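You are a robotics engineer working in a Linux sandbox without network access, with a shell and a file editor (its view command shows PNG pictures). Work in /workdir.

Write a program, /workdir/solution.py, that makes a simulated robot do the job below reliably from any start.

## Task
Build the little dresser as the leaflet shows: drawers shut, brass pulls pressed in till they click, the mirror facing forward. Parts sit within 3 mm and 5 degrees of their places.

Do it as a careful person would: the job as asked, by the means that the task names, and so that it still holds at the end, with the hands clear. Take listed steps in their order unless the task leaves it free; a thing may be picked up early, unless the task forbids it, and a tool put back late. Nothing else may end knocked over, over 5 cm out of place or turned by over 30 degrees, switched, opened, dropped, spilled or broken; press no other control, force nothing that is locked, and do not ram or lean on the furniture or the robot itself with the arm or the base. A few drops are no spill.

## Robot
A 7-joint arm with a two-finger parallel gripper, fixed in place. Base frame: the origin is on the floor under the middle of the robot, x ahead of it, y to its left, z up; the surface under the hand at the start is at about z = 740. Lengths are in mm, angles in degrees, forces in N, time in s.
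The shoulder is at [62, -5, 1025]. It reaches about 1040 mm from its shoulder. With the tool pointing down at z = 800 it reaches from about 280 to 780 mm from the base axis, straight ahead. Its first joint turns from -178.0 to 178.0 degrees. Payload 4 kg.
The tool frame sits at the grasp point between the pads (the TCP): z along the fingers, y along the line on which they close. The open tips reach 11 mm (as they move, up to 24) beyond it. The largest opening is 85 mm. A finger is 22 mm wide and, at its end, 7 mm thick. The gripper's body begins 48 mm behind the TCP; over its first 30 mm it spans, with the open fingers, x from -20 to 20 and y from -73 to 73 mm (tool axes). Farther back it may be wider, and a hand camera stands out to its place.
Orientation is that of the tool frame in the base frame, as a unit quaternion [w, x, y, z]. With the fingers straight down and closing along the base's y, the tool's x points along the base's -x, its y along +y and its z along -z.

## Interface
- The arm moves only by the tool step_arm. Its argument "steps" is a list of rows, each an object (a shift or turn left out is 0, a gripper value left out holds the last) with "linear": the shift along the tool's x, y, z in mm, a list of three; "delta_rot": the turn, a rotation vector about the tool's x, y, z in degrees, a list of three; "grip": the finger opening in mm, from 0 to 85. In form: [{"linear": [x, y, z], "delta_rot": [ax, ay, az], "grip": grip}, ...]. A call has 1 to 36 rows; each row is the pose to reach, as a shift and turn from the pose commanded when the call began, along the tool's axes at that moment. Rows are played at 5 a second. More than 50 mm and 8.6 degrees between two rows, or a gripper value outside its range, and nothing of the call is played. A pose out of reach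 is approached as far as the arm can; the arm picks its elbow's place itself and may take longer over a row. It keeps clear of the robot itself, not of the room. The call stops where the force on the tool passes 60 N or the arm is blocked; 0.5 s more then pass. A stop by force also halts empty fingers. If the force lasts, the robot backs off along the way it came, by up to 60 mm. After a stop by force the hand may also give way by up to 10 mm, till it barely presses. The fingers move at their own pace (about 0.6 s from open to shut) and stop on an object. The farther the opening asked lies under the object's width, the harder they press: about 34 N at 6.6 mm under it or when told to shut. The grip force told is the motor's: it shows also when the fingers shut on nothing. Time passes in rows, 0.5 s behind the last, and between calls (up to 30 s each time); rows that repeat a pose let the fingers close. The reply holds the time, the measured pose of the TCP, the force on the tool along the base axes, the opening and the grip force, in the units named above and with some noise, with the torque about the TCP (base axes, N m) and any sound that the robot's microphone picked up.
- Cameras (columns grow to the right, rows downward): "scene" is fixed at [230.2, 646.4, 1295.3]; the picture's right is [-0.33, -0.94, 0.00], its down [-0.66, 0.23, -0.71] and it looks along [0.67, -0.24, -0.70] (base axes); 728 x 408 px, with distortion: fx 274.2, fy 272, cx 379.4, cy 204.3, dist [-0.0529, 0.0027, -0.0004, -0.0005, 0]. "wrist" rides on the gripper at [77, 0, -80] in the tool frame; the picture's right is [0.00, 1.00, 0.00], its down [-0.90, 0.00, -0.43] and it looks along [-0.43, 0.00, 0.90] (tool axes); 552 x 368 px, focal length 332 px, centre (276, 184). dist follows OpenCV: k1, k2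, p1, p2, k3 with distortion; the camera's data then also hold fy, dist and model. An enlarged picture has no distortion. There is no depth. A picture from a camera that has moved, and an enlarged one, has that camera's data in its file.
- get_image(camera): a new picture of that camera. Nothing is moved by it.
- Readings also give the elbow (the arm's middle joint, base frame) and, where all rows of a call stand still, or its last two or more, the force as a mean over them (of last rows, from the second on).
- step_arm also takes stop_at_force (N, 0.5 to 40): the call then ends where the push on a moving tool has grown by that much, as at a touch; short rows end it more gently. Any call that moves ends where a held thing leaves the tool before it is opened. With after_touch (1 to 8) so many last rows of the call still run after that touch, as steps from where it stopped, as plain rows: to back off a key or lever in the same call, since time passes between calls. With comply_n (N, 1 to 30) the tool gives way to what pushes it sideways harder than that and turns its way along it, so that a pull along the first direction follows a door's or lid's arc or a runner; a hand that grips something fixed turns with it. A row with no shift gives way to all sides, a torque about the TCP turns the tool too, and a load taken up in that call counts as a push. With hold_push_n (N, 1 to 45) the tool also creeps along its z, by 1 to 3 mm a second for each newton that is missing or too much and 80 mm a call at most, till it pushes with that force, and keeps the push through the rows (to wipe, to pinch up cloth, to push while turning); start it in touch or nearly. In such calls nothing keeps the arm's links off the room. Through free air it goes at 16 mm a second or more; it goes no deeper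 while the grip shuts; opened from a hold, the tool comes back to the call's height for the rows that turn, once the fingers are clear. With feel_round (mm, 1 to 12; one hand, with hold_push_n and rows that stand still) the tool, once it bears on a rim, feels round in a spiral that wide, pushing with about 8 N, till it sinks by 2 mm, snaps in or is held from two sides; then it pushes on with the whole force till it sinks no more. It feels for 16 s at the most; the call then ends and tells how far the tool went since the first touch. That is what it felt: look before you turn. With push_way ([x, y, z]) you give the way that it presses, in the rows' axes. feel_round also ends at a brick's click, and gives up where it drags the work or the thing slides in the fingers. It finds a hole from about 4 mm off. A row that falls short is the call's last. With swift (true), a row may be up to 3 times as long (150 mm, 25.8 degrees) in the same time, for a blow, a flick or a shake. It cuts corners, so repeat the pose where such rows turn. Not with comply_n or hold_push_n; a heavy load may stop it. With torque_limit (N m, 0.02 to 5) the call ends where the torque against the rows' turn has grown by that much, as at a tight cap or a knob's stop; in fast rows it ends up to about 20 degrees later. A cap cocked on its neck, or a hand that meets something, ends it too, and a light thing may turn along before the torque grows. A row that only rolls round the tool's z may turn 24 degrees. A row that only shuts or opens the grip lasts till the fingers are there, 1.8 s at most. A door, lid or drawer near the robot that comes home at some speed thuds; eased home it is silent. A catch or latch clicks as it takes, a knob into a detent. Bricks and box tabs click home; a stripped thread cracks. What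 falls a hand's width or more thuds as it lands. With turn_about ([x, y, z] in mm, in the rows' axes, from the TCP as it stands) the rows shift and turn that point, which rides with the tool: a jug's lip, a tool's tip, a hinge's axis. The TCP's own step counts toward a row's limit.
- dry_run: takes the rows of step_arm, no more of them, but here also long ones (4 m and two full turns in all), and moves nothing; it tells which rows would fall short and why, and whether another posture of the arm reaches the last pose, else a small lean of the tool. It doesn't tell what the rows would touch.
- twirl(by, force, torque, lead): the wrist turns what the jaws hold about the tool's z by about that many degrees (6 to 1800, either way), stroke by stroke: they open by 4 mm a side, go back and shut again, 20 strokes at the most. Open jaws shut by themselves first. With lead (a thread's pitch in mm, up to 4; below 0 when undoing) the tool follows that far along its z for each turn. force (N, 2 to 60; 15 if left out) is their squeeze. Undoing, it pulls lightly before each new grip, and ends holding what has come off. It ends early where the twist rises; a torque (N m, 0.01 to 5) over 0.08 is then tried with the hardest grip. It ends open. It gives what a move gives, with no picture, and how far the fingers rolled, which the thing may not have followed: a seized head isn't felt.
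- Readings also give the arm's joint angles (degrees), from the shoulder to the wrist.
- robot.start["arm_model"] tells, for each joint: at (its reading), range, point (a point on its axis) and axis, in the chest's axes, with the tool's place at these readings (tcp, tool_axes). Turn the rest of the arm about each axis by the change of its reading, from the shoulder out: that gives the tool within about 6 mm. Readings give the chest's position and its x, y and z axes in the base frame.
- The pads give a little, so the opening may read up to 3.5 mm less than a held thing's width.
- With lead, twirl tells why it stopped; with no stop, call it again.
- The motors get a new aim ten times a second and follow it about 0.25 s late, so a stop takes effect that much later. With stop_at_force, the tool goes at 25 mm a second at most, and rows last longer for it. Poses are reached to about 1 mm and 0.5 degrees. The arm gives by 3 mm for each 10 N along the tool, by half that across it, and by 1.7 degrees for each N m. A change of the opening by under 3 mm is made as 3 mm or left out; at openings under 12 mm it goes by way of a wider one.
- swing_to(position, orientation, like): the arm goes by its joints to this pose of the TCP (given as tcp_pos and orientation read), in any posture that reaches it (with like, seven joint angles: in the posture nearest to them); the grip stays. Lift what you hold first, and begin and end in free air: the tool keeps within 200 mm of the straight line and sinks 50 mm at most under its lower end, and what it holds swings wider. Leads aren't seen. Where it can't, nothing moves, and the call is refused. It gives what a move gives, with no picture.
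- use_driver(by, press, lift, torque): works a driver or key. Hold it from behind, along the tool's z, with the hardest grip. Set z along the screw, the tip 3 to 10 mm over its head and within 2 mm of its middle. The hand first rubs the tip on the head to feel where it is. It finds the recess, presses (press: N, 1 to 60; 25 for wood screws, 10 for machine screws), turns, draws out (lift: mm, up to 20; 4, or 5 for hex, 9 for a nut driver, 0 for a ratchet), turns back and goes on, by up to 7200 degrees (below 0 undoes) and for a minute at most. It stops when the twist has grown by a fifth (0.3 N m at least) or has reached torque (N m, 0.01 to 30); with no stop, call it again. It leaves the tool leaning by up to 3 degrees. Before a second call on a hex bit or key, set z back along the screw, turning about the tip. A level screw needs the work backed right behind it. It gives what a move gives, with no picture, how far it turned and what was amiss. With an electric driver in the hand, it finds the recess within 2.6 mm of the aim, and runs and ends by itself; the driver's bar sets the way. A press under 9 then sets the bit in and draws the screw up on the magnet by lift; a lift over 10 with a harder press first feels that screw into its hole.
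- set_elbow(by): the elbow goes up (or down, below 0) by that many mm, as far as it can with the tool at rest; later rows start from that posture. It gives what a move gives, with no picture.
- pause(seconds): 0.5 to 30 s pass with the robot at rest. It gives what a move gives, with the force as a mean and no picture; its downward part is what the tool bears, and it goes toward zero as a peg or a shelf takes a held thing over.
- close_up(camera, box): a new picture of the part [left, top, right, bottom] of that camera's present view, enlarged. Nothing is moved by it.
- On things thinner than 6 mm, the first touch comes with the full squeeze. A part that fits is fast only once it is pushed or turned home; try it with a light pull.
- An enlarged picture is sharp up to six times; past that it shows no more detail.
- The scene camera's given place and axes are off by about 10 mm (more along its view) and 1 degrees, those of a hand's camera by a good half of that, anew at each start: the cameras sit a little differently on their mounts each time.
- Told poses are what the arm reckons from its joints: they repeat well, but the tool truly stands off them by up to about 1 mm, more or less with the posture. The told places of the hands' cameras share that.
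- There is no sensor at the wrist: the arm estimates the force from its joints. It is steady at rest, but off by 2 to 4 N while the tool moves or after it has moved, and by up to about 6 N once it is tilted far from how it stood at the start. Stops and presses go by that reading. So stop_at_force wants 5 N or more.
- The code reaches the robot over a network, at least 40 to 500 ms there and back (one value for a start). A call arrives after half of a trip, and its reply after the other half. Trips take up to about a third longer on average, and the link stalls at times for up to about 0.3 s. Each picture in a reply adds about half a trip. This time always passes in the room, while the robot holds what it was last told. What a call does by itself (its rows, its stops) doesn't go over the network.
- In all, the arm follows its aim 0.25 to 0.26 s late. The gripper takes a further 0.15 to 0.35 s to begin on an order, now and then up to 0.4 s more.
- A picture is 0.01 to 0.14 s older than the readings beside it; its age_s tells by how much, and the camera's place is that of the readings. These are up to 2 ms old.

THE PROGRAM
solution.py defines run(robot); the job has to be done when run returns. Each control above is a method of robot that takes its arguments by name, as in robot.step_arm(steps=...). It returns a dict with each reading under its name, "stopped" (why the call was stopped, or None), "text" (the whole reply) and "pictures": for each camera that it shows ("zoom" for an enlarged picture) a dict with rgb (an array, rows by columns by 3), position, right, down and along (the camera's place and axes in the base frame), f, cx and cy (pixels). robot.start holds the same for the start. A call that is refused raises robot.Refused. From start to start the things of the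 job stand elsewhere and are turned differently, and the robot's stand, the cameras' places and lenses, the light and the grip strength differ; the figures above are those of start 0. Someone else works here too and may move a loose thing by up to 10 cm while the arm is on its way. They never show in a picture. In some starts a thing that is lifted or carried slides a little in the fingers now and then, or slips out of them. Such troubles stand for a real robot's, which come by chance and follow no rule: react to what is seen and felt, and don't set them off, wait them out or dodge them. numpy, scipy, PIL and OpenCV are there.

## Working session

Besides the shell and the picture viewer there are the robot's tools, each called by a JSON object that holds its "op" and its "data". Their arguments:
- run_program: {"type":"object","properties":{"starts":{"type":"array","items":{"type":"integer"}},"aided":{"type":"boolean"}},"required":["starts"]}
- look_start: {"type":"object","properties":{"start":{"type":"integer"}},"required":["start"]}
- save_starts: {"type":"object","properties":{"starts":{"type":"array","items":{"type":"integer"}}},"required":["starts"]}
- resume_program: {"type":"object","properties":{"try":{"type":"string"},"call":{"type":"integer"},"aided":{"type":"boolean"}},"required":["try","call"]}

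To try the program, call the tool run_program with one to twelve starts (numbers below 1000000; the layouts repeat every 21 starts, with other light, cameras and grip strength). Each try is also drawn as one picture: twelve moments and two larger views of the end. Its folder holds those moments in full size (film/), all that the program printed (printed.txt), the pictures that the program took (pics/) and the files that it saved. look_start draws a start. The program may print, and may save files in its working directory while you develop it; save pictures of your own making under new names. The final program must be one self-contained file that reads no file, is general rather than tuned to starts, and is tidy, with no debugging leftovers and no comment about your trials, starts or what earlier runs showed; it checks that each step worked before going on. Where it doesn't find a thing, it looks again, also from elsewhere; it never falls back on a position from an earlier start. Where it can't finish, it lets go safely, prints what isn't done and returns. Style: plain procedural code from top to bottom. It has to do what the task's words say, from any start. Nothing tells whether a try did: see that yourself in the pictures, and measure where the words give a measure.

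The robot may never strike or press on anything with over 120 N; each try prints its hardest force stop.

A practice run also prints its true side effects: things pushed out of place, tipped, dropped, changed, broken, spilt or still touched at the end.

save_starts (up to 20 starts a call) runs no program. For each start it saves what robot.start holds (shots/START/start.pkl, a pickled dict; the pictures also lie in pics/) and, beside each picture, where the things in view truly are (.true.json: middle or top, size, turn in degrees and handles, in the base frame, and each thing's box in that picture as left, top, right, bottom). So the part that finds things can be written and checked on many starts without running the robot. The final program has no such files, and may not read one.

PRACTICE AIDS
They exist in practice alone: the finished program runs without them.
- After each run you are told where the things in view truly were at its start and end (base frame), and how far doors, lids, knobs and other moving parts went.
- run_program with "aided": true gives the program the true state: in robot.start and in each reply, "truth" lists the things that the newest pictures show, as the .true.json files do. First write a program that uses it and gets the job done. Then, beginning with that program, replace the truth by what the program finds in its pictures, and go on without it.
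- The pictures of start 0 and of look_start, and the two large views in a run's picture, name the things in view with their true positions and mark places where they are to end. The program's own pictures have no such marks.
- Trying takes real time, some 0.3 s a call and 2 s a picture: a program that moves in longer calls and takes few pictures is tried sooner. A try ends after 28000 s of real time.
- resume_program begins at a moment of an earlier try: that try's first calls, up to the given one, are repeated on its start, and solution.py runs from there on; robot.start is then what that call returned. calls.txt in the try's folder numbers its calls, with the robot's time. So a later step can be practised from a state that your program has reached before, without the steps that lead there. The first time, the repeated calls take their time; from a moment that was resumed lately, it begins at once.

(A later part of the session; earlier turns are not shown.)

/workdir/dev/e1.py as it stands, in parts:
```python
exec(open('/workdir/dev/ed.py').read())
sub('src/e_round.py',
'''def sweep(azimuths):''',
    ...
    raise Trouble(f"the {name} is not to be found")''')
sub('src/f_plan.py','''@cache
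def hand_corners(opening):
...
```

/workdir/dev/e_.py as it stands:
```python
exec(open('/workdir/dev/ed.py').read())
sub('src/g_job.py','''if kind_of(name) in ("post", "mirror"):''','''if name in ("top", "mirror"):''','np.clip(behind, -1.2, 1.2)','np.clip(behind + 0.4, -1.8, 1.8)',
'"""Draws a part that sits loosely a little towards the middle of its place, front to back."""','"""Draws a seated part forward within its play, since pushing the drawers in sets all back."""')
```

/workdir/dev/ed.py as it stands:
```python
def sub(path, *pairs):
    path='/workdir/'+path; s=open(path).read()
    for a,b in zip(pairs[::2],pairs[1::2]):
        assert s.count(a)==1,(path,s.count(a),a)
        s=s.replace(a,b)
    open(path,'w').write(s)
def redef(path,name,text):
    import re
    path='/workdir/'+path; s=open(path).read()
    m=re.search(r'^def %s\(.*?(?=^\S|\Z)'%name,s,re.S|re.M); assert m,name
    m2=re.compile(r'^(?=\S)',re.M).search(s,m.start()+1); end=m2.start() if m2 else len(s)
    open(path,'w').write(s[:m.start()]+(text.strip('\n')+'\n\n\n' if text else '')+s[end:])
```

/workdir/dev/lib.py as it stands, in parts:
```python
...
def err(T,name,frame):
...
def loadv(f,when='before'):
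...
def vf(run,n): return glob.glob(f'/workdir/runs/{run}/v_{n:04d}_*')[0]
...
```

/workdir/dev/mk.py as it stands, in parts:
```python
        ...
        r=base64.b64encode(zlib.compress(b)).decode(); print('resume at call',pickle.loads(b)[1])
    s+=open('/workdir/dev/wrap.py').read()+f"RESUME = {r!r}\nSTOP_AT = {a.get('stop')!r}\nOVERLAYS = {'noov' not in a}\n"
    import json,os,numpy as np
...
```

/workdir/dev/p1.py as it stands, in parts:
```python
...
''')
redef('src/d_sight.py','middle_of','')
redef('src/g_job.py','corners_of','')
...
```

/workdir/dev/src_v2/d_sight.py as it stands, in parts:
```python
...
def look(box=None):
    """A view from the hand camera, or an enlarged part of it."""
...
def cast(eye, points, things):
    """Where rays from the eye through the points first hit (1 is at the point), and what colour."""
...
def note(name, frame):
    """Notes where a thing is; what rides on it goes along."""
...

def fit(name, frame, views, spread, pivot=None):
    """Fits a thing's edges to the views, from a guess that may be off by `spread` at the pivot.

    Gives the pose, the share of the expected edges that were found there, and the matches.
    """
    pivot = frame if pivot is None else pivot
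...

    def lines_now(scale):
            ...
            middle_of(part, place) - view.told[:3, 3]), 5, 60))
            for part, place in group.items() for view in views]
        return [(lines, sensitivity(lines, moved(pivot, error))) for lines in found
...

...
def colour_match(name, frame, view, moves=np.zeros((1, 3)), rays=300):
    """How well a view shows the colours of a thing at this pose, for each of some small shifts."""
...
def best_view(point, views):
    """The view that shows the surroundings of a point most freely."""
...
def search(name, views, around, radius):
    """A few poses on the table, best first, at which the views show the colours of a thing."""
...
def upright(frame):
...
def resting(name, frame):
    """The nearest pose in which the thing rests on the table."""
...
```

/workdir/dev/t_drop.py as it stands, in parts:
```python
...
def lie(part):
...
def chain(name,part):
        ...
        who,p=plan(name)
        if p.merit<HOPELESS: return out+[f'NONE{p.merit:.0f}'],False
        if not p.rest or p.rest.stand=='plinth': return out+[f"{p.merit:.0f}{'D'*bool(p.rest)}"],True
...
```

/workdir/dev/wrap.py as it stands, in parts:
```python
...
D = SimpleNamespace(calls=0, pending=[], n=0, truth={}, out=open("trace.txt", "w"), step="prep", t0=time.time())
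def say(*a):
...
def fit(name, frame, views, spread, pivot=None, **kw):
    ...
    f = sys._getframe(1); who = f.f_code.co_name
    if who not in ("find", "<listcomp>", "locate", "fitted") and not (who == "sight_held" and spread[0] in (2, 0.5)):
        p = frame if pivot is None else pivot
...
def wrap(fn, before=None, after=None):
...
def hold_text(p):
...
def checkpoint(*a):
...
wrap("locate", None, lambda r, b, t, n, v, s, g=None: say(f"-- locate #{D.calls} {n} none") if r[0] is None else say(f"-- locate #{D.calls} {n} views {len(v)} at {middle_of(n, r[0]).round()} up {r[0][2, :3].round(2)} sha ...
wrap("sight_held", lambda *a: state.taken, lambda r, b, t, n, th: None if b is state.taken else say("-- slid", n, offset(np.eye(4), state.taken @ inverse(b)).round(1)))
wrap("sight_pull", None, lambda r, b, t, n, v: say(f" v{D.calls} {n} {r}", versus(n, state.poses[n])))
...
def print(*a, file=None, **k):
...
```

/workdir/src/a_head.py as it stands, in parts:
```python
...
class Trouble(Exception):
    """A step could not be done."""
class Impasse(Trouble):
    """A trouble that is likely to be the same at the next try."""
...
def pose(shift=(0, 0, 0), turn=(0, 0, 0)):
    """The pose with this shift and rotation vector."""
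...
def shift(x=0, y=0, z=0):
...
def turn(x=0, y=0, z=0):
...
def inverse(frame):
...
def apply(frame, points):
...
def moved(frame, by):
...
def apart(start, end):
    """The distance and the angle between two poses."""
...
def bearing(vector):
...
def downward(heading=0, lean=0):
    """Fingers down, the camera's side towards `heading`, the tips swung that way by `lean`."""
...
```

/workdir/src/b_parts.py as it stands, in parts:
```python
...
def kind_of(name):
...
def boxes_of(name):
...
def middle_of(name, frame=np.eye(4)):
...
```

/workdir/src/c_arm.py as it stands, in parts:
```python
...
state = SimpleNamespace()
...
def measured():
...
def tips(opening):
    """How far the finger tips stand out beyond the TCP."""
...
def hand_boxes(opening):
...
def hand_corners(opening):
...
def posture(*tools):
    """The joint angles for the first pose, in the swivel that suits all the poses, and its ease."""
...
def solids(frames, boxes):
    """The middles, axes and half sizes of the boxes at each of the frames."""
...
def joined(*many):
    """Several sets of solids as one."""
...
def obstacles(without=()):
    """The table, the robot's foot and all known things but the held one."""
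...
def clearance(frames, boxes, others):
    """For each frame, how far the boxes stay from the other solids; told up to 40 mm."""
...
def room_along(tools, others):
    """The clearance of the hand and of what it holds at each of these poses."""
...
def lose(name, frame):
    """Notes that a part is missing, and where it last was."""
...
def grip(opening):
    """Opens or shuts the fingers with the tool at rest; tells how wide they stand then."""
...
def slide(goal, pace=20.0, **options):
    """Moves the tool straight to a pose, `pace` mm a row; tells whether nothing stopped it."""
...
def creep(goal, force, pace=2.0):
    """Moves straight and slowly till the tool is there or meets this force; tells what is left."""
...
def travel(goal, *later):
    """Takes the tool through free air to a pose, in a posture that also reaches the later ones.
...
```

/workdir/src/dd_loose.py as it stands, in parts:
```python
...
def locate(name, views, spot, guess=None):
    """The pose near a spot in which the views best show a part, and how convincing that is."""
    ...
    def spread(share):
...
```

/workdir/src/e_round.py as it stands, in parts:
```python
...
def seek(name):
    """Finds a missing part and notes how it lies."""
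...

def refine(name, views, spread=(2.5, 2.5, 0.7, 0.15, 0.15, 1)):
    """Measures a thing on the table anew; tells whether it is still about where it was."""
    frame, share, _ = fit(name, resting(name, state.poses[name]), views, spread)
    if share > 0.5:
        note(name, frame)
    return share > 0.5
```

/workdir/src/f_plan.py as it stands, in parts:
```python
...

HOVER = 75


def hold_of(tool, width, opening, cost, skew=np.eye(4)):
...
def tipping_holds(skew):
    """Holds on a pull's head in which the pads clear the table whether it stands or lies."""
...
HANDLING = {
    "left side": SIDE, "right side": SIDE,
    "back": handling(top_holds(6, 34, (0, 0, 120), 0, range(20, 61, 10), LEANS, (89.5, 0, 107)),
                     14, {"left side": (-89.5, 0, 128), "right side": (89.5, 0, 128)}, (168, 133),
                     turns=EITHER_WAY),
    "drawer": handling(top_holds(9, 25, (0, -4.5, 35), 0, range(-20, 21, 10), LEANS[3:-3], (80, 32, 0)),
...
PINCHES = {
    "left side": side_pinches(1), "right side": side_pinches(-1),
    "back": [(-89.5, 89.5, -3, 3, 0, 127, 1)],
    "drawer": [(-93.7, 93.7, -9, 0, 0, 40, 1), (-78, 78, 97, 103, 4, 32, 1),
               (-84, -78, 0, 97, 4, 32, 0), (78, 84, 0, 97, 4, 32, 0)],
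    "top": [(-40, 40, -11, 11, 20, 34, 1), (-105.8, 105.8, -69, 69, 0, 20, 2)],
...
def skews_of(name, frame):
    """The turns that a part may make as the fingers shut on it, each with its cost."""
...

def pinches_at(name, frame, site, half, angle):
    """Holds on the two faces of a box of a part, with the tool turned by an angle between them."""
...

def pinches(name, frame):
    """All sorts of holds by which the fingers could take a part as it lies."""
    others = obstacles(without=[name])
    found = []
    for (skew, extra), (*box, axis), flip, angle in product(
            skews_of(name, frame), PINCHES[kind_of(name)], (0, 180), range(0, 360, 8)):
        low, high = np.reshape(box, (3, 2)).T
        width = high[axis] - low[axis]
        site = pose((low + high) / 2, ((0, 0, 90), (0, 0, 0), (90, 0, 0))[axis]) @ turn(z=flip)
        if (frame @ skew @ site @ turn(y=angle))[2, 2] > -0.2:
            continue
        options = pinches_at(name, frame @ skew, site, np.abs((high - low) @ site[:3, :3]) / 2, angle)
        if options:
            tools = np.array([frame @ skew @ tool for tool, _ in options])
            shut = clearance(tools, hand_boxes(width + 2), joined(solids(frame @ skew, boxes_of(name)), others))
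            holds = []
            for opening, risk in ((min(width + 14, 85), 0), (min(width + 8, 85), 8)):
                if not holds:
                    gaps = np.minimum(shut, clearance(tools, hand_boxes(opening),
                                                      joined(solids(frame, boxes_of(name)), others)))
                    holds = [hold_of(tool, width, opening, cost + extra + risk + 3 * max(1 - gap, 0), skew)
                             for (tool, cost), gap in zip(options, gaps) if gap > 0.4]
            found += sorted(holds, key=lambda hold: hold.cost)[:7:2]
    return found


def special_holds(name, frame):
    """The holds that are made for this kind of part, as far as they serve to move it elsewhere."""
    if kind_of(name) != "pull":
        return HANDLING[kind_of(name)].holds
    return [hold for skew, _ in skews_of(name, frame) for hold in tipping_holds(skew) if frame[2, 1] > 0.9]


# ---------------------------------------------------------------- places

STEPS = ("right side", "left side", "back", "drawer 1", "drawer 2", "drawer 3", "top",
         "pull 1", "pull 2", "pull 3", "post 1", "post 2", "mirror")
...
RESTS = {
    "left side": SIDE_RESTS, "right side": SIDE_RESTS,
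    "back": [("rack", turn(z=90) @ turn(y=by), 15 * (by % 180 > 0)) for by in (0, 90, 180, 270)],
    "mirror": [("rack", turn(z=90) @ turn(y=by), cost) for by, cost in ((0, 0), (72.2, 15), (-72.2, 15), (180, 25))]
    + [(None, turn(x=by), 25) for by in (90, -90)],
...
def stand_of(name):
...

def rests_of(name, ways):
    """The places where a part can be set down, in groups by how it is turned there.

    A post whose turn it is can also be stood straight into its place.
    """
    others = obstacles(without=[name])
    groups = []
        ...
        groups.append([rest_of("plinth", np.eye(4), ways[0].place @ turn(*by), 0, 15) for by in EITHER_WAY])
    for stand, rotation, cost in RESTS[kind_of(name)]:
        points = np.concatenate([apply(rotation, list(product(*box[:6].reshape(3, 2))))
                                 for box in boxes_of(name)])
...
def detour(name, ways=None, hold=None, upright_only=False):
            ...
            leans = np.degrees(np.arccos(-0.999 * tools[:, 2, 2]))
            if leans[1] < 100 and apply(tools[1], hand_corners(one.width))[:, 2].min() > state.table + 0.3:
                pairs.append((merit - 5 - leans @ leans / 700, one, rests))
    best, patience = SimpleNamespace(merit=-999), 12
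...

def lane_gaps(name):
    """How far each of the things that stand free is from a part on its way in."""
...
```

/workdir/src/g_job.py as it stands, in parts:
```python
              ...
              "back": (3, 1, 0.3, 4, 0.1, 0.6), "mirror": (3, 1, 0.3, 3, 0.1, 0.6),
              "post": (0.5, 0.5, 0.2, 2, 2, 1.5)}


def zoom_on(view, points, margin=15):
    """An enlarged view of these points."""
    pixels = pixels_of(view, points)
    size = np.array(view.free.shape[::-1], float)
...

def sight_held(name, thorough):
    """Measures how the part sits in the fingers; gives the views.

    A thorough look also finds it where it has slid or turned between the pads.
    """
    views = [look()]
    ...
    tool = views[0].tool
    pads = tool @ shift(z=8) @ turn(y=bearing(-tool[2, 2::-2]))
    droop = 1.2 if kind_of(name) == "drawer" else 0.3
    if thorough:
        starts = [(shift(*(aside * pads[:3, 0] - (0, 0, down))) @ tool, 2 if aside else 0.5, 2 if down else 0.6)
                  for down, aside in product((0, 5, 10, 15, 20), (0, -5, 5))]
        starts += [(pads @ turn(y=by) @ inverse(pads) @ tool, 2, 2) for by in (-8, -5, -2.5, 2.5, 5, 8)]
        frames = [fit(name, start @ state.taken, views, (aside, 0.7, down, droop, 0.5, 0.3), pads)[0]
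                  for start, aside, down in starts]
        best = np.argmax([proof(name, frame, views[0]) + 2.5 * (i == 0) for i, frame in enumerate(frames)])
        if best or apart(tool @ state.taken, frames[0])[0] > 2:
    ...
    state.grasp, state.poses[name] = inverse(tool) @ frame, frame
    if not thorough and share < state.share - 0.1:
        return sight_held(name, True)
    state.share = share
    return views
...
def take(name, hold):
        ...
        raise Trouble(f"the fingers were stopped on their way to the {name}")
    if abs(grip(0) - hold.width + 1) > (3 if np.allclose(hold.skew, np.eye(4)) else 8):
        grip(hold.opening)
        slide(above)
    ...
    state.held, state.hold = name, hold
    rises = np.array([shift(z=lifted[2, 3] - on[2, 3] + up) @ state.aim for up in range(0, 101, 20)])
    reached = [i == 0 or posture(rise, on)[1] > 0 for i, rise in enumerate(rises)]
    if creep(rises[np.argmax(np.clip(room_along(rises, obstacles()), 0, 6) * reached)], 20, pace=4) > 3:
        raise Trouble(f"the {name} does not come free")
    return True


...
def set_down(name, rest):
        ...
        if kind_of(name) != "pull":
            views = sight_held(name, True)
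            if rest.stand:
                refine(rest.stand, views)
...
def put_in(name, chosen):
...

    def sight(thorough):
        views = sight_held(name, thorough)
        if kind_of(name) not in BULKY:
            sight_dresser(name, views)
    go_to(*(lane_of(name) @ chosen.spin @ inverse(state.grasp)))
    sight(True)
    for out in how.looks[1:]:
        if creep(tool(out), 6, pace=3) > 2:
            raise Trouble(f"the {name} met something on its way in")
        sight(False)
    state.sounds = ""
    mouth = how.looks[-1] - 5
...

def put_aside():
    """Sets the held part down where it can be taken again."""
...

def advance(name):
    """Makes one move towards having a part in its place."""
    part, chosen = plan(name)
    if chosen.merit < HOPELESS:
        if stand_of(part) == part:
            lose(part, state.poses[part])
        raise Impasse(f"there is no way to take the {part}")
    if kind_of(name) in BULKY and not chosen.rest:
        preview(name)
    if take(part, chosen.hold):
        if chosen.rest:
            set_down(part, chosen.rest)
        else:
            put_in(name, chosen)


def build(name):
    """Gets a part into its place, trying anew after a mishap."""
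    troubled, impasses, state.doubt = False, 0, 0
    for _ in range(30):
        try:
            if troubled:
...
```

```bash
cd /workdir && export OMP_NUM_THREADS=1; cat > dev/t2.py <<'E'
exec(open('/workdir/dev/t_drop.py').read().split("if __name__")[0])
V=[loadv(vf('027_start121',n))[0] for n in (250,253,257)]; T=loadv(vf('027_start121',257))[1]
lose('left side',state.poses['left side'])
R=state.poses['rack']; G=R@shift(-14.4,-4.9,0)
print('true', [round(fit('rack',G,[v],(1,1,1,.1,.1,1))[1],2) for v in V],[colour_match('rack',G,v,rays=2000)[0].round(2) for v in V])
for F in search('rack',V,R[:3,3],100):
    v=best_view(middle_of('rack',F),V); print(err(T,'rack',F),end=' ')
    for sp in ((6, 6, 2, 0.4, 0.4, 4), (2, 2, 2, 0.4, 0.4, 1.5)): F,s,_=fit('rack',F,[v],sp)
    print(err(T,'rack',F),s,colour_match('rack',F,v,rays=2000))
for sp in (5,10,15):
    F,s,_=fit('rack',R,V,(sp,sp,.5,.1,.1,4)); print(sp,err(T,'rack',F),s)
rid=state.riders['rack']; state.riders['rack']={}
print('bare true', [round(fit('rack',G,[v],(1,1,1,.1,.1,1))[1],2) for v in V])
for sp in (5,10,15):
    F,s,_=fit('rack',R,V,(sp,sp,.5,.1,.1,4)); print(sp,err(T,'rack',F),s)
loadv(vf('027_start115',236),'after'); V=[loadv(f)[0] for f in sorted(glob.glob('runs/027_start115/v_02[23]*'))]
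print(len(V)); F,s=locate('pull 1',V,np.array([375,327,748.])); print(s); del state.lost['pull 1']; note('pull 1',tidied('pull 1',F)); state.stances['pull 1']=np.eye(4); state.unseen=0
print(lie('pull 1'),chain('pull 1','pull 1'))
E
python3 dev/t2.py
```

```text
true [np.float64(0.48), np.float64(0.61), np.float64(0.39)] [np.float64(0.47), np.float64(0.56), np.float64(0.51)]
[-10.1  -5.9   0. ] [-0.2 -0.2 -0.4] 0.5989767807949625 [0.55]
[ 55.  -46.9   0. ] [ 49.6 -45.2   0.5] 0.15813424345847557 [0.58]
[ 78.9 -12.4   0. ] [73.  -5.9  0.2] 0.10863922877271046 [0.5]
[-39.3   6.8   0. ] [-41.2   0.4   0.3] 0.299822852081488 [0.56]
5 [-0.3 -0.4  0.1] 0.49507042253521133
10 [-0.3 -0.4  0. ] 0.4925457102672294
15 [-11.8  -0.3  -0.3] 0.513975155279503
bare true [np.float64(0.69), np.float64(0.81), np.float64(0.59)]
5 [-0.3 -0.3 -0. ] 0.7133682207421504
10 [-0.3 -0.3 -0. ] 0.7126546146527118
15 [-0.3 -0.3 -0. ] 0.7107575397767751
4
0.7610580719375069
+z0 h8 r454  (['[-37 w22]', '-18'], True)
```

```bash
cd /workdir && export OMP_NUM_THREADS=1; cat > /tmp/e.py <<'E'
exec(open('/workdir/dev/ed.py').read())
sub('src/d_sight.py','def fit(name, frame, views, spread, pivot=None):','def fit(name, frame, views, spread, pivot=None, alone=False):',
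'''    Gives the pose, the share of the expected edges that were found there, and the matches.
''','''    The edges of what rides on it count too, unless it is fitted `alone`.  Gives the pose, the
    share of the expected edges that were found there, and the matches.
''','''            for part, place in group.items() for view in views]''','''            for part, place in group.items() for view in views if part == name or not alone]''')
redef('src/e_round.py','refine','''
def refine(name, views, spread=(2.5, 2.5, 0.7, 0.15, 0.15, 1)):
    """Measures a thing on the table anew; tells whether it is still about where it was."""
    before = resting(name, state.poses[name])
    frame, share, _ = fit(name, before, views, spread)
    if share < 0.65 and name == "rack":
        frame, share, _ = max((frame, share, None), fit(name, before, views, spread, alone=True),
                              key=lambda result: result[1])
    if share > 0.5:
        note(name, frame)
    return share > 0.5
''')
E
python3 /tmp/e.py; cat > dev/x4.py <<'E'
def tell(tag):
    look(); t=[t for t in D.truth if t["name"] in ("left dresser side","panel rack")]
    say(tag, state.reply["gripper_width"], state.reply["grip_force"], state.reply["ft_torque"], [(x["centre"],x["yaw"],x["tilt"]) for x in t])
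def experiment():
    name="left side"
    part, chosen = plan(name)
    hold=chosen.hold
    grip(85); planned = picking(name, straightened(name), hold); go_to(*planned); sight_stock(name)
    frame=straightened(name); above,on,lifted=picking(name,frame,hold)
    creep(on @ shift(z=-20), 8, pace=5); creep(on,7); grip(0); tell("gripped")
    state.grasp = state.taken = state.at_first = centred(inverse(measured()) @ frame, hold); move_to_stand(name, None, frame); state.held, state.hold = name, hold
    for up in (15,20,30,40,50):
        creep(shift(z=up)@state.aim,20,pace=4); tell(f"up {up}")
    for i in range(3):
        state.robot.pause(seconds=3); tell("wait")
E
python3 dev/mk.py resume=runs/027_start121/c_0192_advance.pkl extra=dev/x4.py
```

```text
resume at call 192
2511 lines
```

{"op": "resume_program", "data": {"try": "027_start121", "call": 192, "aided": true}}

```text
start 121: the program ran to its end; ended at 525 s after 26 calls; force stops 0; side effects: dc left is still touched; picture: runs/028_start121/film.png
truly, at the start (base frame, mm): dresser plinth middle [530.0, -23.0, 751.0], turned -115.0 degrees; left dresser side middle [568.0, 256.0, 821.0], turned -85.0 degrees; right dresser side middle [573.0, 199.0, 821.0], turned -85.0 degrees; back panel middle [559.0, 327.0, 810.0], turned 5.0 degrees; little drawer middle [292.0, -179.0, 760.0], turned -95.0 degrees; little drawer middle [442.0, -267.0, 760.0], turned -91.0 degrees; little drawer middle [343.0, -490.0, 760.0], turned 154.0 degrees; dresser top middle [355.0, 307.0, 758.0], turned -87.0 degrees; mirror post middle [626.0, -362.0, 793.0], turned -113.0 degrees; mirror post middle [607.0, -408.0, 793.0], turned -113.0 degrees; framed mirror middle [554.0, 387.0, 796.0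], turned 5.0 degrees; brass pull middle [586.0, -217.0, 755.0], turned -98.0 degrees; brass pull middle [581.0, -256.0, 755.0], turned -98.0 degrees; brass pull middle [576.0, -296.0, 755.0], turned -98.0 degrees; dresser leaflet middle [766.0, -81.0, 873.0], turned -87.0 degrees; knob holder middle [581.0, -256.0, 746.0], turned -98.0 degrees
truly, at the end (base frame, mm): dresser plinth middle [530.0, -23.0, 751.0], turned -115.0 degrees; left dresser side middle [577.0, 81.0, 858.0], turned -91.0 degrees; right dresser side middle [497.0, -103.0, 822.0], turned -115.0 degrees; back panel middle [559.0, 328.0, 810.0], turned 5.0 degrees; little drawer middle [292.0, -179.0, 760.0], turned -95.0 degrees; little drawer middle [442.0, -267.0, 760.0], turned -91.0 degrees; little drawer middle [343.0, -490.0, 760.0], turned 154.0 degrees; dresser top middle [355.0, 307.0, 758.0], turned -87.0 degrees; mirror post middle [626.0, -362.0, 793.0], turned -113.0 degrees; mirror post middle [607.0, -408.0, 793.0], turned -113.0 degrees; framed mirror middle [554.0, 387.0, 796.0], turned 5.0 degrees; dresser leaflet middle [766.0, -81.0, 873.0], turned -87.0 degrees; panel rack middle [563.0, 291.0, 750.0], turned -85.0 degrees; knob holder middle [581.0, -256.0, 746.0], turned -98.0 degrees
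calls 218 real 427 s
```

```bash
cd /workdir; ls runs | tail -2; grep -vE "^[ !]#" runs/028_start121/trace.txt | cut -c1-200
```

```text
027_start124
028_start121
-- plan #192 left side -48 w76 tool [-11.   0. 140. 125.  -0. 129.] rest rack [569. 260. 760.] tilt 0 4s
 v198 left side _stock 0.96/505 -0.1 0.0 -0.0 -0.0 0.2 -0.2 e -0.2 0.1 -0.5 -1.1
gripped 75.8 23.7 [-0.39, -0.06, 0.01] [([581.0, 123.0, 766.0], -179.0, 90), ([563.0, 291.0, 750.0], -85.0, 0)]
up 15 75.8 23.7 [-0.11, 0.26, -0.18] [([581.0, 122.0, 773.0], -124.0, 84), ([563.0, 291.0, 750.0], -85.0, 0)]
up 20 75.8 23.6 [-0.28, -0.05, -0.15] [([580.0, 120.0, 783.0], -106.0, 75), ([563.0, 291.0, 750.0], -85.0, 0)]
up 30 75.8 23.3 [-0.36, 0.11, -0.19] [([579.0, 114.0, 799.0], -98.0, 62), ([563.0, 291.0, 750.0], -85.0, 0)]
up 40 75.8 23.6 [-0.35, 0.15, -0.21] [([578.0, 82.0, 810.0], -91.0, 26), ([563.0, 291.0, 750.0], -85.0, 0)]
up 50 75.8 23.8 [-0.37, -0.04, -0.01] [([577.0, 81.0, 858.0], -91.0, 25), ([563.0, 291.0, 750.0], -85.0, 0)]
wait 75.8 23.8 [-0.37, -0.04, -0.01] [([577.0, 81.0, 858.0], -91.0, 25), ([563.0, 291.0, 750.0], -85.0, 0)]
wait 75.8 23.8 [-0.37, -0.04, -0.01] [([577.0, 81.0, 858.0], -91.0, 25), ([563.0, 291.0, 750.0], -85.0, 0)]
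wait 75.8 23.8 [-0.37, -0.04, -0.01] [([577.0, 81.0, 858.0], -91.0, 25), ([563.0, 291.0, 750.0], -85.0, 0)]
## calls 218 real 427 s
```

```bash
cd /workdir && export OMP_NUM_THREADS=1; rm -rf dev/src_v3; cp -r src dev/src_v3; cat > /tmp/e.py <<'E'
exec(open('/workdir/dev/ed.py').read())
redef('src/f_plan.py','hold_of','''
def hold_of(tool, width, opening, cost, skew=np.eye(4), patch=shift(z=8), lever=np.inf):
    """The tool's pose in a part's frame, how thick the part is there, and the hold's drawbacks.

    The part turns by `skew` as it is taken up.  The pads press it round `patch`, and keep it
    from swivelling as long as its weight acts within `lever` of that.
    """
    return SimpleNamespace(tool=tool, width=width, opening=opening, cost=cost, skew=skew,
                           patch=patch, lever=lever)
''')
redef('src/f_plan.py','pinches_at','''
def sites_of(name):
    """The middles and half sizes of a part's pinches, with y across their faces, either way up."""
    found = []
    for (*box, axis), flip in product(PINCHES[kind_of(name)], (0, 180)):
        low, high = np.reshape(box, (3, 2)).T
        site = pose((low + high) / 2, ((0, 0, 90), (0, 0, 0), (90, 0, 0))[axis]) @ turn(z=flip)
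        found.append((site, np.abs((high - low) @ site[:3, :3]) / 2))
    return found


def pinches_at(name, base, half, angle, depths):
    """Holds on the two faces of a box of a part, with the tool turned by an angle between them."""
    width = 2 * half[1]
    face = (np.arange(1500)[:, None] * (0.7549, 0, 0.5698) % 1 * 2 - 1) * half * (1, 0, 1)
    x, _, z = apply(turn(y=-angle), face).T
    weight = apply(inverse(base), middle_of(name))[::2]
    volume = np.diff(boxes_of(name)[:, :6])[:, ::2].prod(1).sum()
    found = []
    for side, depth in product(np.linspace(x.min() - 7, x.max() + 7, 15), depths):
        strip = np.abs(x - side) < 11
        tip = z[strip].min() + depth if strip.any() else -999
        covered = strip & (z < tip) & (z > tip - 34)
        area = 4 * half[0] * half[2] * covered.mean()
        if area > 15:
            patch = np.array([x[covered].mean(), z[covered].mean()])
            aim = np.array([side, tip - tips(width)])
            rim = min(11 - abs(patch[0] - side), tip - patch[1])
            cost = 150 / area + 12 / rim + 0.7 * np.linalg.norm(patch - weight) / np.sqrt(area)
            found.append(hold_of(base @ shift(aim[0], 0, aim[1]), width, 85, cost,
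                                 patch=shift(*np.insert(patch - aim, 1, 0)),
                                 lever=7e5 * np.sqrt(area) / volume))
    return found


def lever_of(name, frame, hold):
    """How far beside the pads' patch the weight of a part at this pose acts to swivel it."""
    pads = frame @ hold.tool @ hold.patch
    return np.cross(middle_of(name, frame) - pads[:3, 3], (0, 0, -1)) @ pads[:3, 1]


def swivel(name, frame, hold):
    """Adds to a hold how far the part's weight will turn it between the pads."""
    while abs(lever := lever_of(name, frame @ hold.skew, hold)) > max(hold.lever, 10):
        pads = hold.tool @ hold.patch
        step = pads @ turn(y=4 * np.sign(lever)) @ inverse(pads)
        hold.tool, hold.skew, hold.cost = inverse(step) @ hold.tool, hold.skew @ step, hold.cost + 0.5
    return hold


def clear_holds(name, frame, holds, opening, others):
    """A few of the best of these holds in which the fingers, this far open, touch nothing."""
    tools = np.array([frame @ hold.skew @ hold.tool for hold in holds]).reshape(-1, 4, 4)
    high = (tools[:, 2, :3] @ hand_corners(opening).T).min(1) + tools[:, 2, 3] > state.table + 0.4
    if not high.any():
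        return []
    holds, tools = [hold for hold, keep in zip(holds, high) if keep], tools[high]
    gaps = np.minimum.reduce([
        clearance(tools, hand_boxes(opening), joined(solids(frame, boxes_of(name)), others)),
        clearance(tools, hand_boxes(holds[0].width + 2), others),
        clearance([hold.tool for hold in holds], hand_boxes(holds[0].width + 2),
                  solids(np.eye(4), boxes_of(name)))])
    found = [SimpleNamespace(**{**vars(hold), "opening": opening, "cost": hold.cost + 3 * max(1 - gap, 0)})
             for hold, gap in zip(holds, gaps) if gap > 0.4]
    return [swivel(name, frame, hold) for hold in sorted(found, key=lambda hold: hold.cost)[:7:2]]
''')
redef('src/f_plan.py','pinches','''
def pinches(name, frame):
    """All sorts of holds by which the fingers could take a part as it lies."""
    others = obstacles(without=[name])
    found = []
    for (skew, extra), (site, half), angle in product(skews_of(name, frame), sites_of(name), range(0, 360, 8)):
        base = site @ turn(y=angle)
        if (frame @ skew @ base)[2, 2] < -0.2:
            holds = pinches_at(name, base, half, angle, (4, 6, 9, 13, 18, 24))
            for margin, risk in ((14, 0), (8, 8)):
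                for hold in holds:
                    hold.skew, hold.cost = skew, hold.cost + (risk or extra)
                clear = clear_holds(name, frame, holds, min(2 * half[1] + margin, 85), others)
                if clear:
                    found += clear
                    break
    return found


def scoops(name, frame):
    """Holds that reach under the edge of a panel that lies about flat, and tip it up."""
    others = obstacles(without=[name])
    found = []
    for (site, half), angle, pitch in product(sites_of(name)[:2], range(0, 360, 15), (20, 32, 45)):
        base, up = site @ turn(y=angle), np.sign((frame @ site)[2, 1])
        if -0.85 < (frame @ base @ turn(x=up * pitch))[2, 2] < -0.55 and abs((frame @ site)[2, 1]) > 0.8:
            opening = round(2 * half[1] / np.cos(np.radians(pitch)) + 13 * np.tan(np.radians(pitch)) + 6)
            holds = pinches_at(name, base, half, angle, (13,))
            for hold in holds:
                under = (hold.tool @ shift(0, -up * half[1], tips(hold.width) - 13) @ turn(x=up * pitch)
                         @ shift(0, up * (opening / 2 - 2.5), 13 - tips(opening)))
                hold.skew, hold.cost = under @ inverse(hold.tool), hold.cost + pitch / 3
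            found += clear_holds(name, frame, holds, opening, others)
    return found
''')
redef('src/f_plan.py','special_holds','''
def special_holds(name, frame):
    """The holds that are made for this kind of part, as far as they serve to move it elsewhere."""
    if kind_of(name) != "pull":
        return HANDLING[kind_of(name)].holds + (scoops(name, frame) if name in PANELS else [])
    return [hold for skew, _ in skews_of(name, frame) for hold in tipping_holds(skew) if frame[2, 1] > 0.9]
''')
sub('src/f_plan.py','''HOVER = 75
''','''HOVER = 75
PANELS = ("left side", "right side", "back", "mirror")
''','''            if leans[1] < 100 and apply(tools[1], hand_corners(one.width))[:, 2].min() > state.table + 0.3:
''','''            if (leans[1] < 100 and abs(lever_of(name, rests[0].frame, one)) < one.lever
                    and apply(tools[1], hand_corners(one.width))[:, 2].min() > state.table + 0.3):
''')
E
python3 /tmp/e.py; (time python3 dev/t_drop.py back "range(20)" v) 2>&1 | cut -c1-110 > dev/o1.txt & (time python3 dev/t_drop.py side "range(20)" v) 2>&1 | cut -c1-110 > dev/o2.txt; wait; cat dev/o1.txt dev/o2.txt
```

```text
0 2 back +z2 h84 r766 rak | NONE-221 3s
0 3 back +z0 h84 r703 rak | -2 1s
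1 2 back +y0 h24 r504 rak,top | [-37 w6] -2 3s
1 3 back -y0 h24 r610 rak | [-90 w6*] -9 5s
2 2 back -y0 h24 r698 rak | [-44 w6] -3 3s
2 3 back +z17 h82 r744 rak | -16 1s
3 2 back -y0 h24 r756 rak | NONE-276 2s
3 3 back +y0 h24 r709 rak | [-34 w6] -2 3s
4 2 back +y0 h24 r694 rak | [-41 w6] -2 2s
4 3 back -y10 h21 r367 plh | NONE-261 1s
5 2 back -y0 h3 r292 plh | NONE-203 1s
5 3 back +y0 h24 r556 rak | NONE-206 2s
6 2 back -y15 h24 r571 plh,rak | [-35 w6] -2 2s
6 3 back +y0 h24 r596 rak | NONE-204 2s
7 2 back -y0 h24 r605 rak,top | [-38 w6] -2 2s
7 3 back +y0 h24 r621 rak | NONE-269 2s
8 2 back -y8 h24 r684 rak | NONE-206 2s
8 3 back +z7 h80 r530 rak | -2 1s
9 2 back -y0 h24 r586 rak,mir | [-35 w6] -2 3s
9 3 back +z0 h84 r500 rak | -2 1s
10 2 back -y0 h24 r746 rak | NONE-218 2s
10 3 back -y0 h24 r665 rak | NONE-209 2s
11 2 back +z2 h84 r660 rak | -2 1s
11 3 back +y0 h23 r541 rak,top | [-48 w6] -2 2s
12 2 back -y0 h24 r606 rak | [-93 w6*] -3 4s
12 3 back +y9 h17 r298 plh | NONE-215 2s
13 2 back -y0 h24 r648 rak | [-32 w6] -2 3s
13 3 back +z2 h84 r758 rak | -4 1s
14 2 back +z14 h62 r535 lee | -2 1s
14 3 back +y20 h54 r466 plh,rie,lee | [-27 w6] -2 4s
15 2 back +y0 h24 r693 rak | NONE-217 2s
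15 3 back +y0 h24 r753 rak | [-34 w6] -2 3s
16 2 back +z1 h70 r569 rak | -2 1s
16 3 back +y0 h24 r484 plh,rak,rie | [-32 w6] -2 3s
17 2 back -y0 h24 r759 rak | NONE-214 2s
17 3 back +y7 h16 r702 plh,rak | NONE-292 1s
18 2 back -y0 h24 r699 rak | [-41 w6] -2 2s
18 3 back +y0 h24 r628 rak,top | [-88 w6*] [-17 w6] -2 7s
19 2 back +y0 h24 r693 rak,mir | NONE-250 1s
19 3 back -y0 h24 r688 rak,mir | NONE-265 2s
good 24 of 40

real	1m28.114s
user	1m26.721s
sys	0m0.237s
0 0 right side -x0 h29 r629 plh,rak | [-33 w47] -1 7s
0 1 left side +z4 h95 r665 rak | -2 1s
1 0 right side -x13 h33 r482 plh,rak | [-27 w10] -1 7s
1 1 left side -x4 h28 r551 rak | [-36 w76] -1 9s
2 0 right side -x0 h30 r588 plh,rak | [-45 w76] -1 7s
2 1 left side -x0 h29 r760 rak | [-31 w10] -1 9s
3 0 right side +x16 h21 r642 rak | [-36 w76] -1 6s
3 1 left side -x15 h42 r659 rak | -7 1s
4 0 right side -y45 h85 r573  | -11 1s
4 1 left side +x0 h29 r568 rak,top | [-48 w76] -1 7s
5 0 right side -x12 h26 r480 plh | [-28 w47] -1 7s
5 1 left side +x1 h29 r405 rak,top | [-37 w47] -1 6s
6 0 right side -x0 h29 r467 plh,rak,top | [-37 w10] -1 7s
6 1 left side +x0 h29 r609 rak | [-74 w47*] [-22 w10] -1 34s
7 0 right side +x0 h30 r408 plh | [-31 w10] -1 7s
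7 1 left side +x9 h22 r665 plh | [-32 w10] -1 6s
8 0 right side -y30 h53 r543 plh,rak | [-72 w10*] [-34 w10] -1 16s
8 1 left side +x0 h29 r554 plh,rak | [-75 w47*] [-27 w10] -1 22s
9 0 right side +x0 h29 r406 rak,top | [-40 w76] -1 6s
9 1 left side -x0 h29 r506 rak | [-34 w10] -1 8s
10 0 right side +x25 h33 r611 plh,rak,lee | [-28 w10] -1 10s
10 1 left side -x5 h27 r525 plh,rak,top | [-41 w76] -1 8s
11 0 right side +x11 h16 r622 rak | [-40 w76] -1 6s
11 1 left side -x0 h29 r609 rak | [-31 w10] -1 7s
12 0 right side +x14 h23 r503 rak | [-46 w76] -1 7s
12 1 left side +x42 h76 r509 rak,bak | [-24 w10] -6 6s
13 0 right side +x0 h30 r673 plh | [-37 w76] -1 7s
13 1 left side -x0 h29 r601 rak | [-36 w76] -1 7s
14 0 right side -x0 h30 r459 plh | [-32 w47] -1 6s
14 1 left side -x0 h29 r588 rak | [-31 w10] -1 7s
15 0 right side +z1 h75 r442  | -1 0s
15 1 left side +z13 h80 r701 rak | [-14 w10] -1 6s
16 0 right side +z39 h96 r587 rak | -18 0s
16 1 left side +x0 h29 r566 rak | [-77 w47*] [-26 w10] -1 35s
17 0 right side +z42 h84 r624 plh | [-16 w10] -1 5s
17 1 left side +z0 h75 r597  | -1 0s
18 0 right side -x10 h23 r627 rak | [-25 w47] -1 4s
18 1 left side +z17 h92 r691 rak,bak | -1 0s
19 0 right side +x16 h23 r607 rak | [-27 w10] -1 6s
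19 1 left side +x0 h29 r655 rak | [-26 w47] -1 6s
good 40 of 40

real	5m8.593s
user	5m1.860s
sys	0m5.472s
```

```bash
cd /workdir && export OMP_NUM_THREADS=1; cat > /tmp/e.py <<'E'
exec(open('/workdir/dev/ed.py').read())
sub('src/g_job.py','''def sight_held(name, thorough):
    """Measures how the part sits in the fingers; gives the views.

    A thorough look also finds it where it has slid or turned between the pads.
    """''','''def sight_held(name, moves=()):
    """Measures how the part sits in the fingers; gives the views.

    It is also looked for where it would be after each of these moves between the pads.
    """''','''    pads = tool @ shift(z=8) @ turn(y=bearing(-tool[2, 2::-2]))
''','''    pads = tool @ state.hold.patch @ turn(y=bearing(-tool[2, 2::-2]))
''','''    if thorough:
        starts = [(shift(*(aside * pads[:3, 0] - (0, 0, down))) @ tool, 2 if aside else 0.5, 2 if down else 0.6)
                  for down, aside in product((0, 5, 10, 15, 20), (0, -5, 5))]
        starts += [(pads @ turn(y=by) @ inverse(pads) @ tool, 2, 2) for by in (-8, -5, -2.5, 2.5, 5, 8)]
        frames = [fit(name, start @ state.taken, views, (aside, 0.7, down, droop, 0.5, 0.3), pads)[0]
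                  for start, aside, down in starts]
''','''    if moves:
        frames = [fit(name, moved(pads, (aside, 0, down, 0, by, 0)) @ inverse(pads) @ tool @ state.taken, views,
                      (2 if aside or by else 0.5, 0.7, 2 if down or by else 0.6, droop, 0.5 + abs(by) / 30, 0.3),
                      pads)[0] for down, aside, by in moves]
''','''    if not thorough and share < state.share - 0.1:
        return sight_held(name, True)
''','''    if not moves and share < state.share - 0.1:
        return sight_held(name, SLIDES)
''','''              "post": (0.5, 0.5, 0.2, 2, 2, 1.5)}
''','''              "post": (0.5, 0.5, 0.2, 2, 2, 1.5)}

# How a part may move between the pads (down, aside, and turning): in a good hold, and in a poor one.
SLIDES = [*product((0, 5, 10, 15, 20), (0, -5, 5), (0,)), *product((0,), (0,), (-8, -5, -2.5, 2.5, 5, 8))]
SWAYS = SLIDES + list(product((0, -8), (0,), range(-44, 45, 4)))
''','''    if abs(grip(0) - hold.width + 1) > (3 if np.allclose(hold.skew, np.eye(4)) else 8):
''','''    less, more = (4, 2) if np.allclose(hold.skew, np.eye(4)) else (9, 22)
    if not max(hold.width - less, 3) < grip(0) < hold.width + more:
''','''    rises = np.array([shift(z=lifted[2, 3] - on[2, 3] + up) @ state.aim for up in range(0, 101, 20)])
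    reached = [i == 0 or posture(rise, on)[1] > 0 for i, rise in enumerate(rises)]
    if creep(rises[np.argmax(np.clip(room_along(rises, obstacles()), 0, 6) * reached)], 20, pace=4) > 3:
        raise Trouble(f"the {name} does not come free")
    return True
''','''    lift(name, lifted[2, 3] - on[2, 3])
    return True


def lift(name, least):
    """Lifts the held part free; a panel in a poor hold may swing down, so it goes high and is measured."""
    poor = name in PANELS and state.hold.lever < np.inf
    rises = np.array([shift(z=least + up) @ state.aim for up in range(0, 141, 20)])
    reached = [i == 0 or posture(rise, state.aim)[1] > 0 for i, rise in enumerate(rises)]
    merits = (np.clip(room_along(rises, obstacles()), 0, 6) + poor * np.arange(len(rises))) * reached
    if creep(rises[merits.argmax()], 20, pace=4) > 3:
        raise Trouble(f"the {name} does not come free")
    if poor:
        sight_held(name, SWAYS)
        state.at_first = state.grasp
''','''            views = sight_held(name, True)
            if rest.stand:''','''            views = sight_held(name, SLIDES)
            if rest.stand:''','''        sight_held(name, True)
        if abs(offset''','''        sight_held(name, SLIDES)
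        if abs(offset''','''    def sight(thorough):
        views = sight_held(name, thorough)
''','''    def sight(moves=()):
        views = sight_held(name, moves)
''','''    sight(True)
    for out''','''    sight(SLIDES)
    for out''','        sight(False)\n','        sight()\n','''        sight(True)
    slide(tool(how''','''        sight(SLIDES)
    slide(tool(how''')
redef('src/g_job.py','put_aside','''
def put_aside(ways=None):
    """Sets the held part down where it can be taken again, if possible in one of these ways."""
    look()
    hold = hold_of(inverse(state.grasp), state.hold.width, state.hold.opening, 0, lever=state.hold.lever)
    chosen = detour(state.held, ways, hold)
    if chosen.merit < HOPELESS:
        raise Impasse(f"there is no place to set the {state.held} down")
    set_down(state.held, chosen.rest)


def drag(name, start, end):
    """Drags a part along with the shut fingers pressing lightly on it, and looks where it is then."""
    grip(0)
    go_to(shift(z=40) @ start, start, end)
    creep(shift(z=-4) @ start, 6, pace=1.5)
    slide(shift(z=-1.2) @ state.aim)
    creep(end @ inverse(start) @ state.aim, 15, pace=4)
    slide(shift(z=40) @ state.aim)
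    grip(60)
    lose(name, end @ inverse(start) @ state.poses[name])
    seek(name)
''')
redef('src/g_job.py','advance','''
def advance(name):
    """Makes one move towards having a part in its place."""
    part, chosen = plan(name)
    if chosen.merit < HOPELESS:
        if stand_of(part) == part:
            if part in PANELS and (ends := way_to_drag(part)):
                return drag(part, *ends)
            lose(part, state.poses[part])
        raise Impasse(f"there is no way to take the {part}")
    if kind_of(name) in BULKY and not chosen.rest:
        preview(name)
    if not take(part, chosen.hold):
        return
    if not chosen.rest:
        put_in(name, chosen)
    elif apart(inverse(state.grasp), chosen.hold.tool)[1] > 5 and part in PANELS:
        put_aside(ways_in(name, name) if part == name else None)
    else:
        set_down(part, chosen.rest)
''')
sub('src/f_plan.py','''def lane_gaps(name):''','''def way_to_drag(name):
    """The tool's two poses that drag a panel which lies flat to where it can be taken, if any do."""
    frame, others = state.poses[name], obstacles(without=[name])
    middle = middle_of(name, frame)
    spot = middle + (0, 0, 100 - 100 * cast(middle + (0, 0, 100), middle[None], {name: frame})[0][0])
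    fingers = [downward(bearing(spot - state.shoulder) + heading, lean)
               for heading, lean in product((0, 90, 180, 270), (0, 15, -15, 30, -30))]
    starts = [shift(*spot - tips(0) * tool[:3, 2] + (0, 0, 11 * abs(tool[2, 0]))) @ tool for tool in fingers]
    best, best_merit = None, HOPELESS
    for far, angle in product((25, 45, 70, 100), range(0, 360, 30)):
        by = apply(turn(z=angle), (far, 0, 0))
        there = shift(*by) @ frame
        path = [shift(*share * by + (0, 0, 2)) @ frame for share in np.linspace(0.2, 1, 5)]
        ring = [shift(*middle + by + apply(turn(z=around), (25, 0, 0))) for around in range(0, 360, 45)]
        if (best_merit > -25 or clearance(path, boxes_of(name), others).min() < 0.5
                or clearance(ring, np.zeros((1, 6)), others).max() > 9):
            continue
        merit = max((merit_of(picking(name, there @ hold.skew, hold), hold, others) - hold.cost
                     for hold in scoops(name, there)), default=-999)
        for start in starts if merit > best_merit else ():
            tools = [shift(z=40) @ start, start, shift(*by) @ start]
            total = merit + merit_of(tools, hold_of(start, 0, 0, 0), others) - 10 * (1 + start[2, 2])
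            if total > best_merit:
                best, best_merit = tools[1:], total
    return best


def lane_gaps(name):''','''def rests_of(name, ways):
    """The places where a part can be set down, in groups by how it is turned there.

    A post whose turn it is can also be stood straight into its place.
    """''','''def rests_of(name, ways):
    """The places where a part can be set down, in groups by how it is turned there.

    A post whose turn it is can also be stood straight into its place, and as a last resort
    a held part is let down just as it hangs.
    """''','''    for stand, rotation, cost in RESTS[kind_of(name)]:
''','''    hanging = [(None, inverse(upright(state.poses[name])) @ state.poses[name], 70)] * (state.held == name)
    for stand, rotation, cost in RESTS[kind_of(name)] + hanging:
''','''        if (frame @ skew @ base)[2, 2] < -0.2:''','''        if (frame @ skew @ base)[2, 2] < -0.2:''')
sub('dev/wrap.py','lambda r, b, t, n, th: None if b','lambda r, b, t, n, th=(): None if b','(who == "sight_held" and spread[0] in (2, 0.5))','(who == "sight_held" and spread[0] in (2, 0.5))')
sub('dev/t_drop.py','''        if p.merit<HOPELESS: return''','''        if p.merit<HOPELESS and who in PANELS and k<2 and (e:=way_to_drag(who)):
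            note(who,e[1]@inverse(e[0])@state.poses[who]); out.append(f'drag{apart(*e)[0]:.0f}'); continue
        if p.merit<HOPELESS: return''')
E
python3 /tmp/e.py; grep -n "sight_held(" src/*.py dev/t_held.py | grep -v SLIDES; (time python3 dev/t_drop.py back "range(20)" v) 2>&1 | cut -c1-110 | grep -E "drag|NONE|good|real|rror" > dev/o1.txt & (time timeout 500 python3 dev/t_drop.py mirror "range(20)" v) 2>&1 | cut -c1-110 > dev/o2.txt; wait; cat dev/o1.txt dev/o2.txt
```

```text
src/g_job.py:90:def sight_held(name, moves=()):
src/g_job.py:178:        sight_held(name, SWAYS)
src/g_job.py:287:        views = sight_held(name, moves)
dev/t_held.py:16:        sight_held(name,k in (0,3))
0 2 back +z2 h84 r766 rak | NONE-221 2s
3 2 back -y0 h24 r756 rak | drag45 [-35 w6] -2 7s
4 3 back -y10 h21 r367 plh | NONE-261 1s
5 2 back -y0 h3 r292 plh | NONE-203 2s
5 3 back +y0 h24 r556 rak | drag25 [-34 w6] -2 5s
6 3 back +y0 h24 r596 rak | drag25 [-44 w6] -2 5s
7 3 back +y0 h24 r621 rak | drag25 [-43 w6] -2 6s
8 2 back -y8 h24 r684 rak | NONE-206 1s
10 2 back -y0 h24 r746 rak | drag100 [-42 w6] -2 7s
10 3 back -y0 h24 r665 rak | drag70 [-35 w6] -2 11s
12 3 back +y9 h17 r298 plh | NONE-215 2s
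15 2 back +y0 h24 r693 rak | drag25 [-36 w6] -2 4s
17 2 back -y0 h24 r759 rak | drag45 [-36 w6] -2 7s
17 3 back +y7 h16 r702 plh,rak | NONE-292 1s
19 2 back +y0 h24 r693 rak,mir | drag100 [-35 w6] -2 10s
19 3 back -y0 h24 r688 rak,mir | drag100 [-35 w6] -2 10s
good 34 of 40
real	2m13.824s
0 17 mirror +y13 h21 r820 rak | [-39 w8] -1 5s
0 18 mirror -y0 h25 r773 rak | [-101 w12*] [-18 w8] -1 17s
1 17 mirror +y41 h36 r427 rak,rie | [-33 w8] -1 10s
1 18 mirror -y0 h25 r635 rak | [-50 w8] -1 5s
2 18 mirror +y0 h25 r799 rak | [-84 w8*] [-14 w8] -1 18s
2 19 mirror -y0 h25 r808 rak | [-44 w8] -1 5s
3 18 mirror +y0 h25 r732 rak | [-84 w12*] -1 10s
3 19 mirror +y0 h4 r474  | [-91 w12*] [-16 w8] -1 19s
4 17 mirror -y0 h25 r716 rak | drag70 [-85 w8*] [-21 w8] -1 30s
4 18 mirror -y0 h25 r716 rak | [-84 w12*] [-21 w8] -1 21s
5 17 mirror +y2 h25 r497 plh,rak | [-72 w12*] [-16 w8] -1 24s
5 18 mirror -y0 h25 r573 rak | [-85 w12*] [-16 w8] -1 24s
6 17 mirror +y17 h23 r741 rak | NONE-279 4s
6 18 mirror +z7 h50 r512  | -11 1s
7 17 mirror +y18 h20 r724 rak | [-74 w12*] [-15 w8] -1 20s
7 18 mirror +y0 h25 r637 rak | [-43 w8] -1 6s
8 17 mirror +z3 h71 r585 rak | -1 0s
8 18 mirror -y0 h25 r518 plh,rak | [-37 w8] -1 10s
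9 17 mirror +y0 h25 r527 rak | [-39 w8] -1 5s
9 18 mirror +z13 h70 r595 rak | -1 0s
10 17 mirror -y0 h25 r727 rak | [-87 w12*] [-18 w8] -1 21s
10 18 mirror -y0 h25 r737 rak | [-87 w12*] [-18 w8] -1 22s
11 18 mirror +y13 h16 r789 rak | [-74 w12*] [-16 w8] -1 15s
11 19 mirror -y0 h25 r698 rak | [-38 w8] -1 6s
12 17 mirror +z5 h71 r619 rak | -1 0s
12 18 mirror -y13 h25 r470 rak | [-35 w8] -1 8s
13 17 mirror +z9 h65 r717 rak | -5 0s
13 18 mirror -y0 h25 r681 rak | [-87 w12*] [-17 w8] -2 19s
14 19 mirror +y2 h173 r564 top | [-73 w12*] -1 20s
14 20 mirror +z6 h50 r707  | -1 0s
15 17 mirror +z1 h71 r758 rak | -16 1s
15 18 mirror +z24 h68 r741 rak | -6 1s
16 17 mirror +z2 h71 r510 rak | -1 0s
16 18 mirror +y0 h25 r502 rak | [-40 w8] -1 7s
17 17 mirror +z15 h56 r672 rak | -5 0s
17 18 mirror -y0 h25 r757 rak | [-43 w8] -5 5s
18 17 mirror -y0 h25 r683 rak | [-86 w12*] [-16 w8] -1 16s
18 18 mirror +z3 h57 r745 rak | -2 0s
19 17 mirror +x20 h93 r698 rak | -2 0s
19 18 mirror +y14 h21 r816 rak | [-38 w8] -1 4s
good 39 of 40

real	6m21.189s
user	6m12.317s
sys	0m6.993s
```

```bash
cd /workdir && cat > dev/x5.py <<'E'
DROPS = {105: {"left side": [(0, 70)], "back": [(0, 60)]}, 106: {"right side": [(0, 50)], "back": [(0, 45)]},
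         107: {"left side": [(0, 45)], "back": [(0, 80)]}, 108: {"right side": [(0, 90)], "back": [(1, 50)]},
         109: {"left side": [(1, 50)], "back": [(0, 35)]}, 110: {"right side": [(0, 35)], "back": [(0, 70)]},
         111: {"left side": [(0, 90)], "back": [(0, 100)]}, 112: {"right side": [(1, 40)], "back": [(0, 55)]}}
def experiment():
    for name in STEPS[:3]:
        build(name)
    name = D.step = "mirror"; say("==", name, D.calls)
    try:
        others = obstacles(without=[name])
        hold = max(HANDLING[name].holds, key=lambda h: merit_of(picking(name, straightened(name), h), h, others) - h.cost)
        assert take(name, hold)
        D.drops = {name: [(0, 40 + 10 * (D.start % 6))]}
        def put_in():
            for yaw in (0, 180, 90, 270):
                if travel(shift(z=200) @ state.poses["plinth"] @ turn(z=yaw) @ inverse(state.grasp)): return
        put_in()
    except Trouble as t: print(t)
    troubled = True
    for i in range(7):
        try:
            if troubled: recover()
            troubled = False
            checkpoint()
            chosen = detour(name); say("-- detour", D.calls, hold_text(chosen))
            if chosen.merit < HOPELESS:
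                ends = way_to_drag(name)
                if not ends: break
                drag(name, *ends); continue
            if take(name, chosen.hold):
                if apart(inverse(state.grasp), chosen.hold.tool)[1] > 5: put_aside()
                else: set_down(name, chosen.rest)
                if state.stances[name][2, 2] > .99 and sight_stock(name):
                    print("recovered", name); break
        except Trouble as t:
            print(t); troubled = True
            if "not to be found" in str(t): break
E
python3 dev/mk.py prep=105,106,107,108,109,110,111,112 extra=dev/x5.py
```

```text
2651 lines
```

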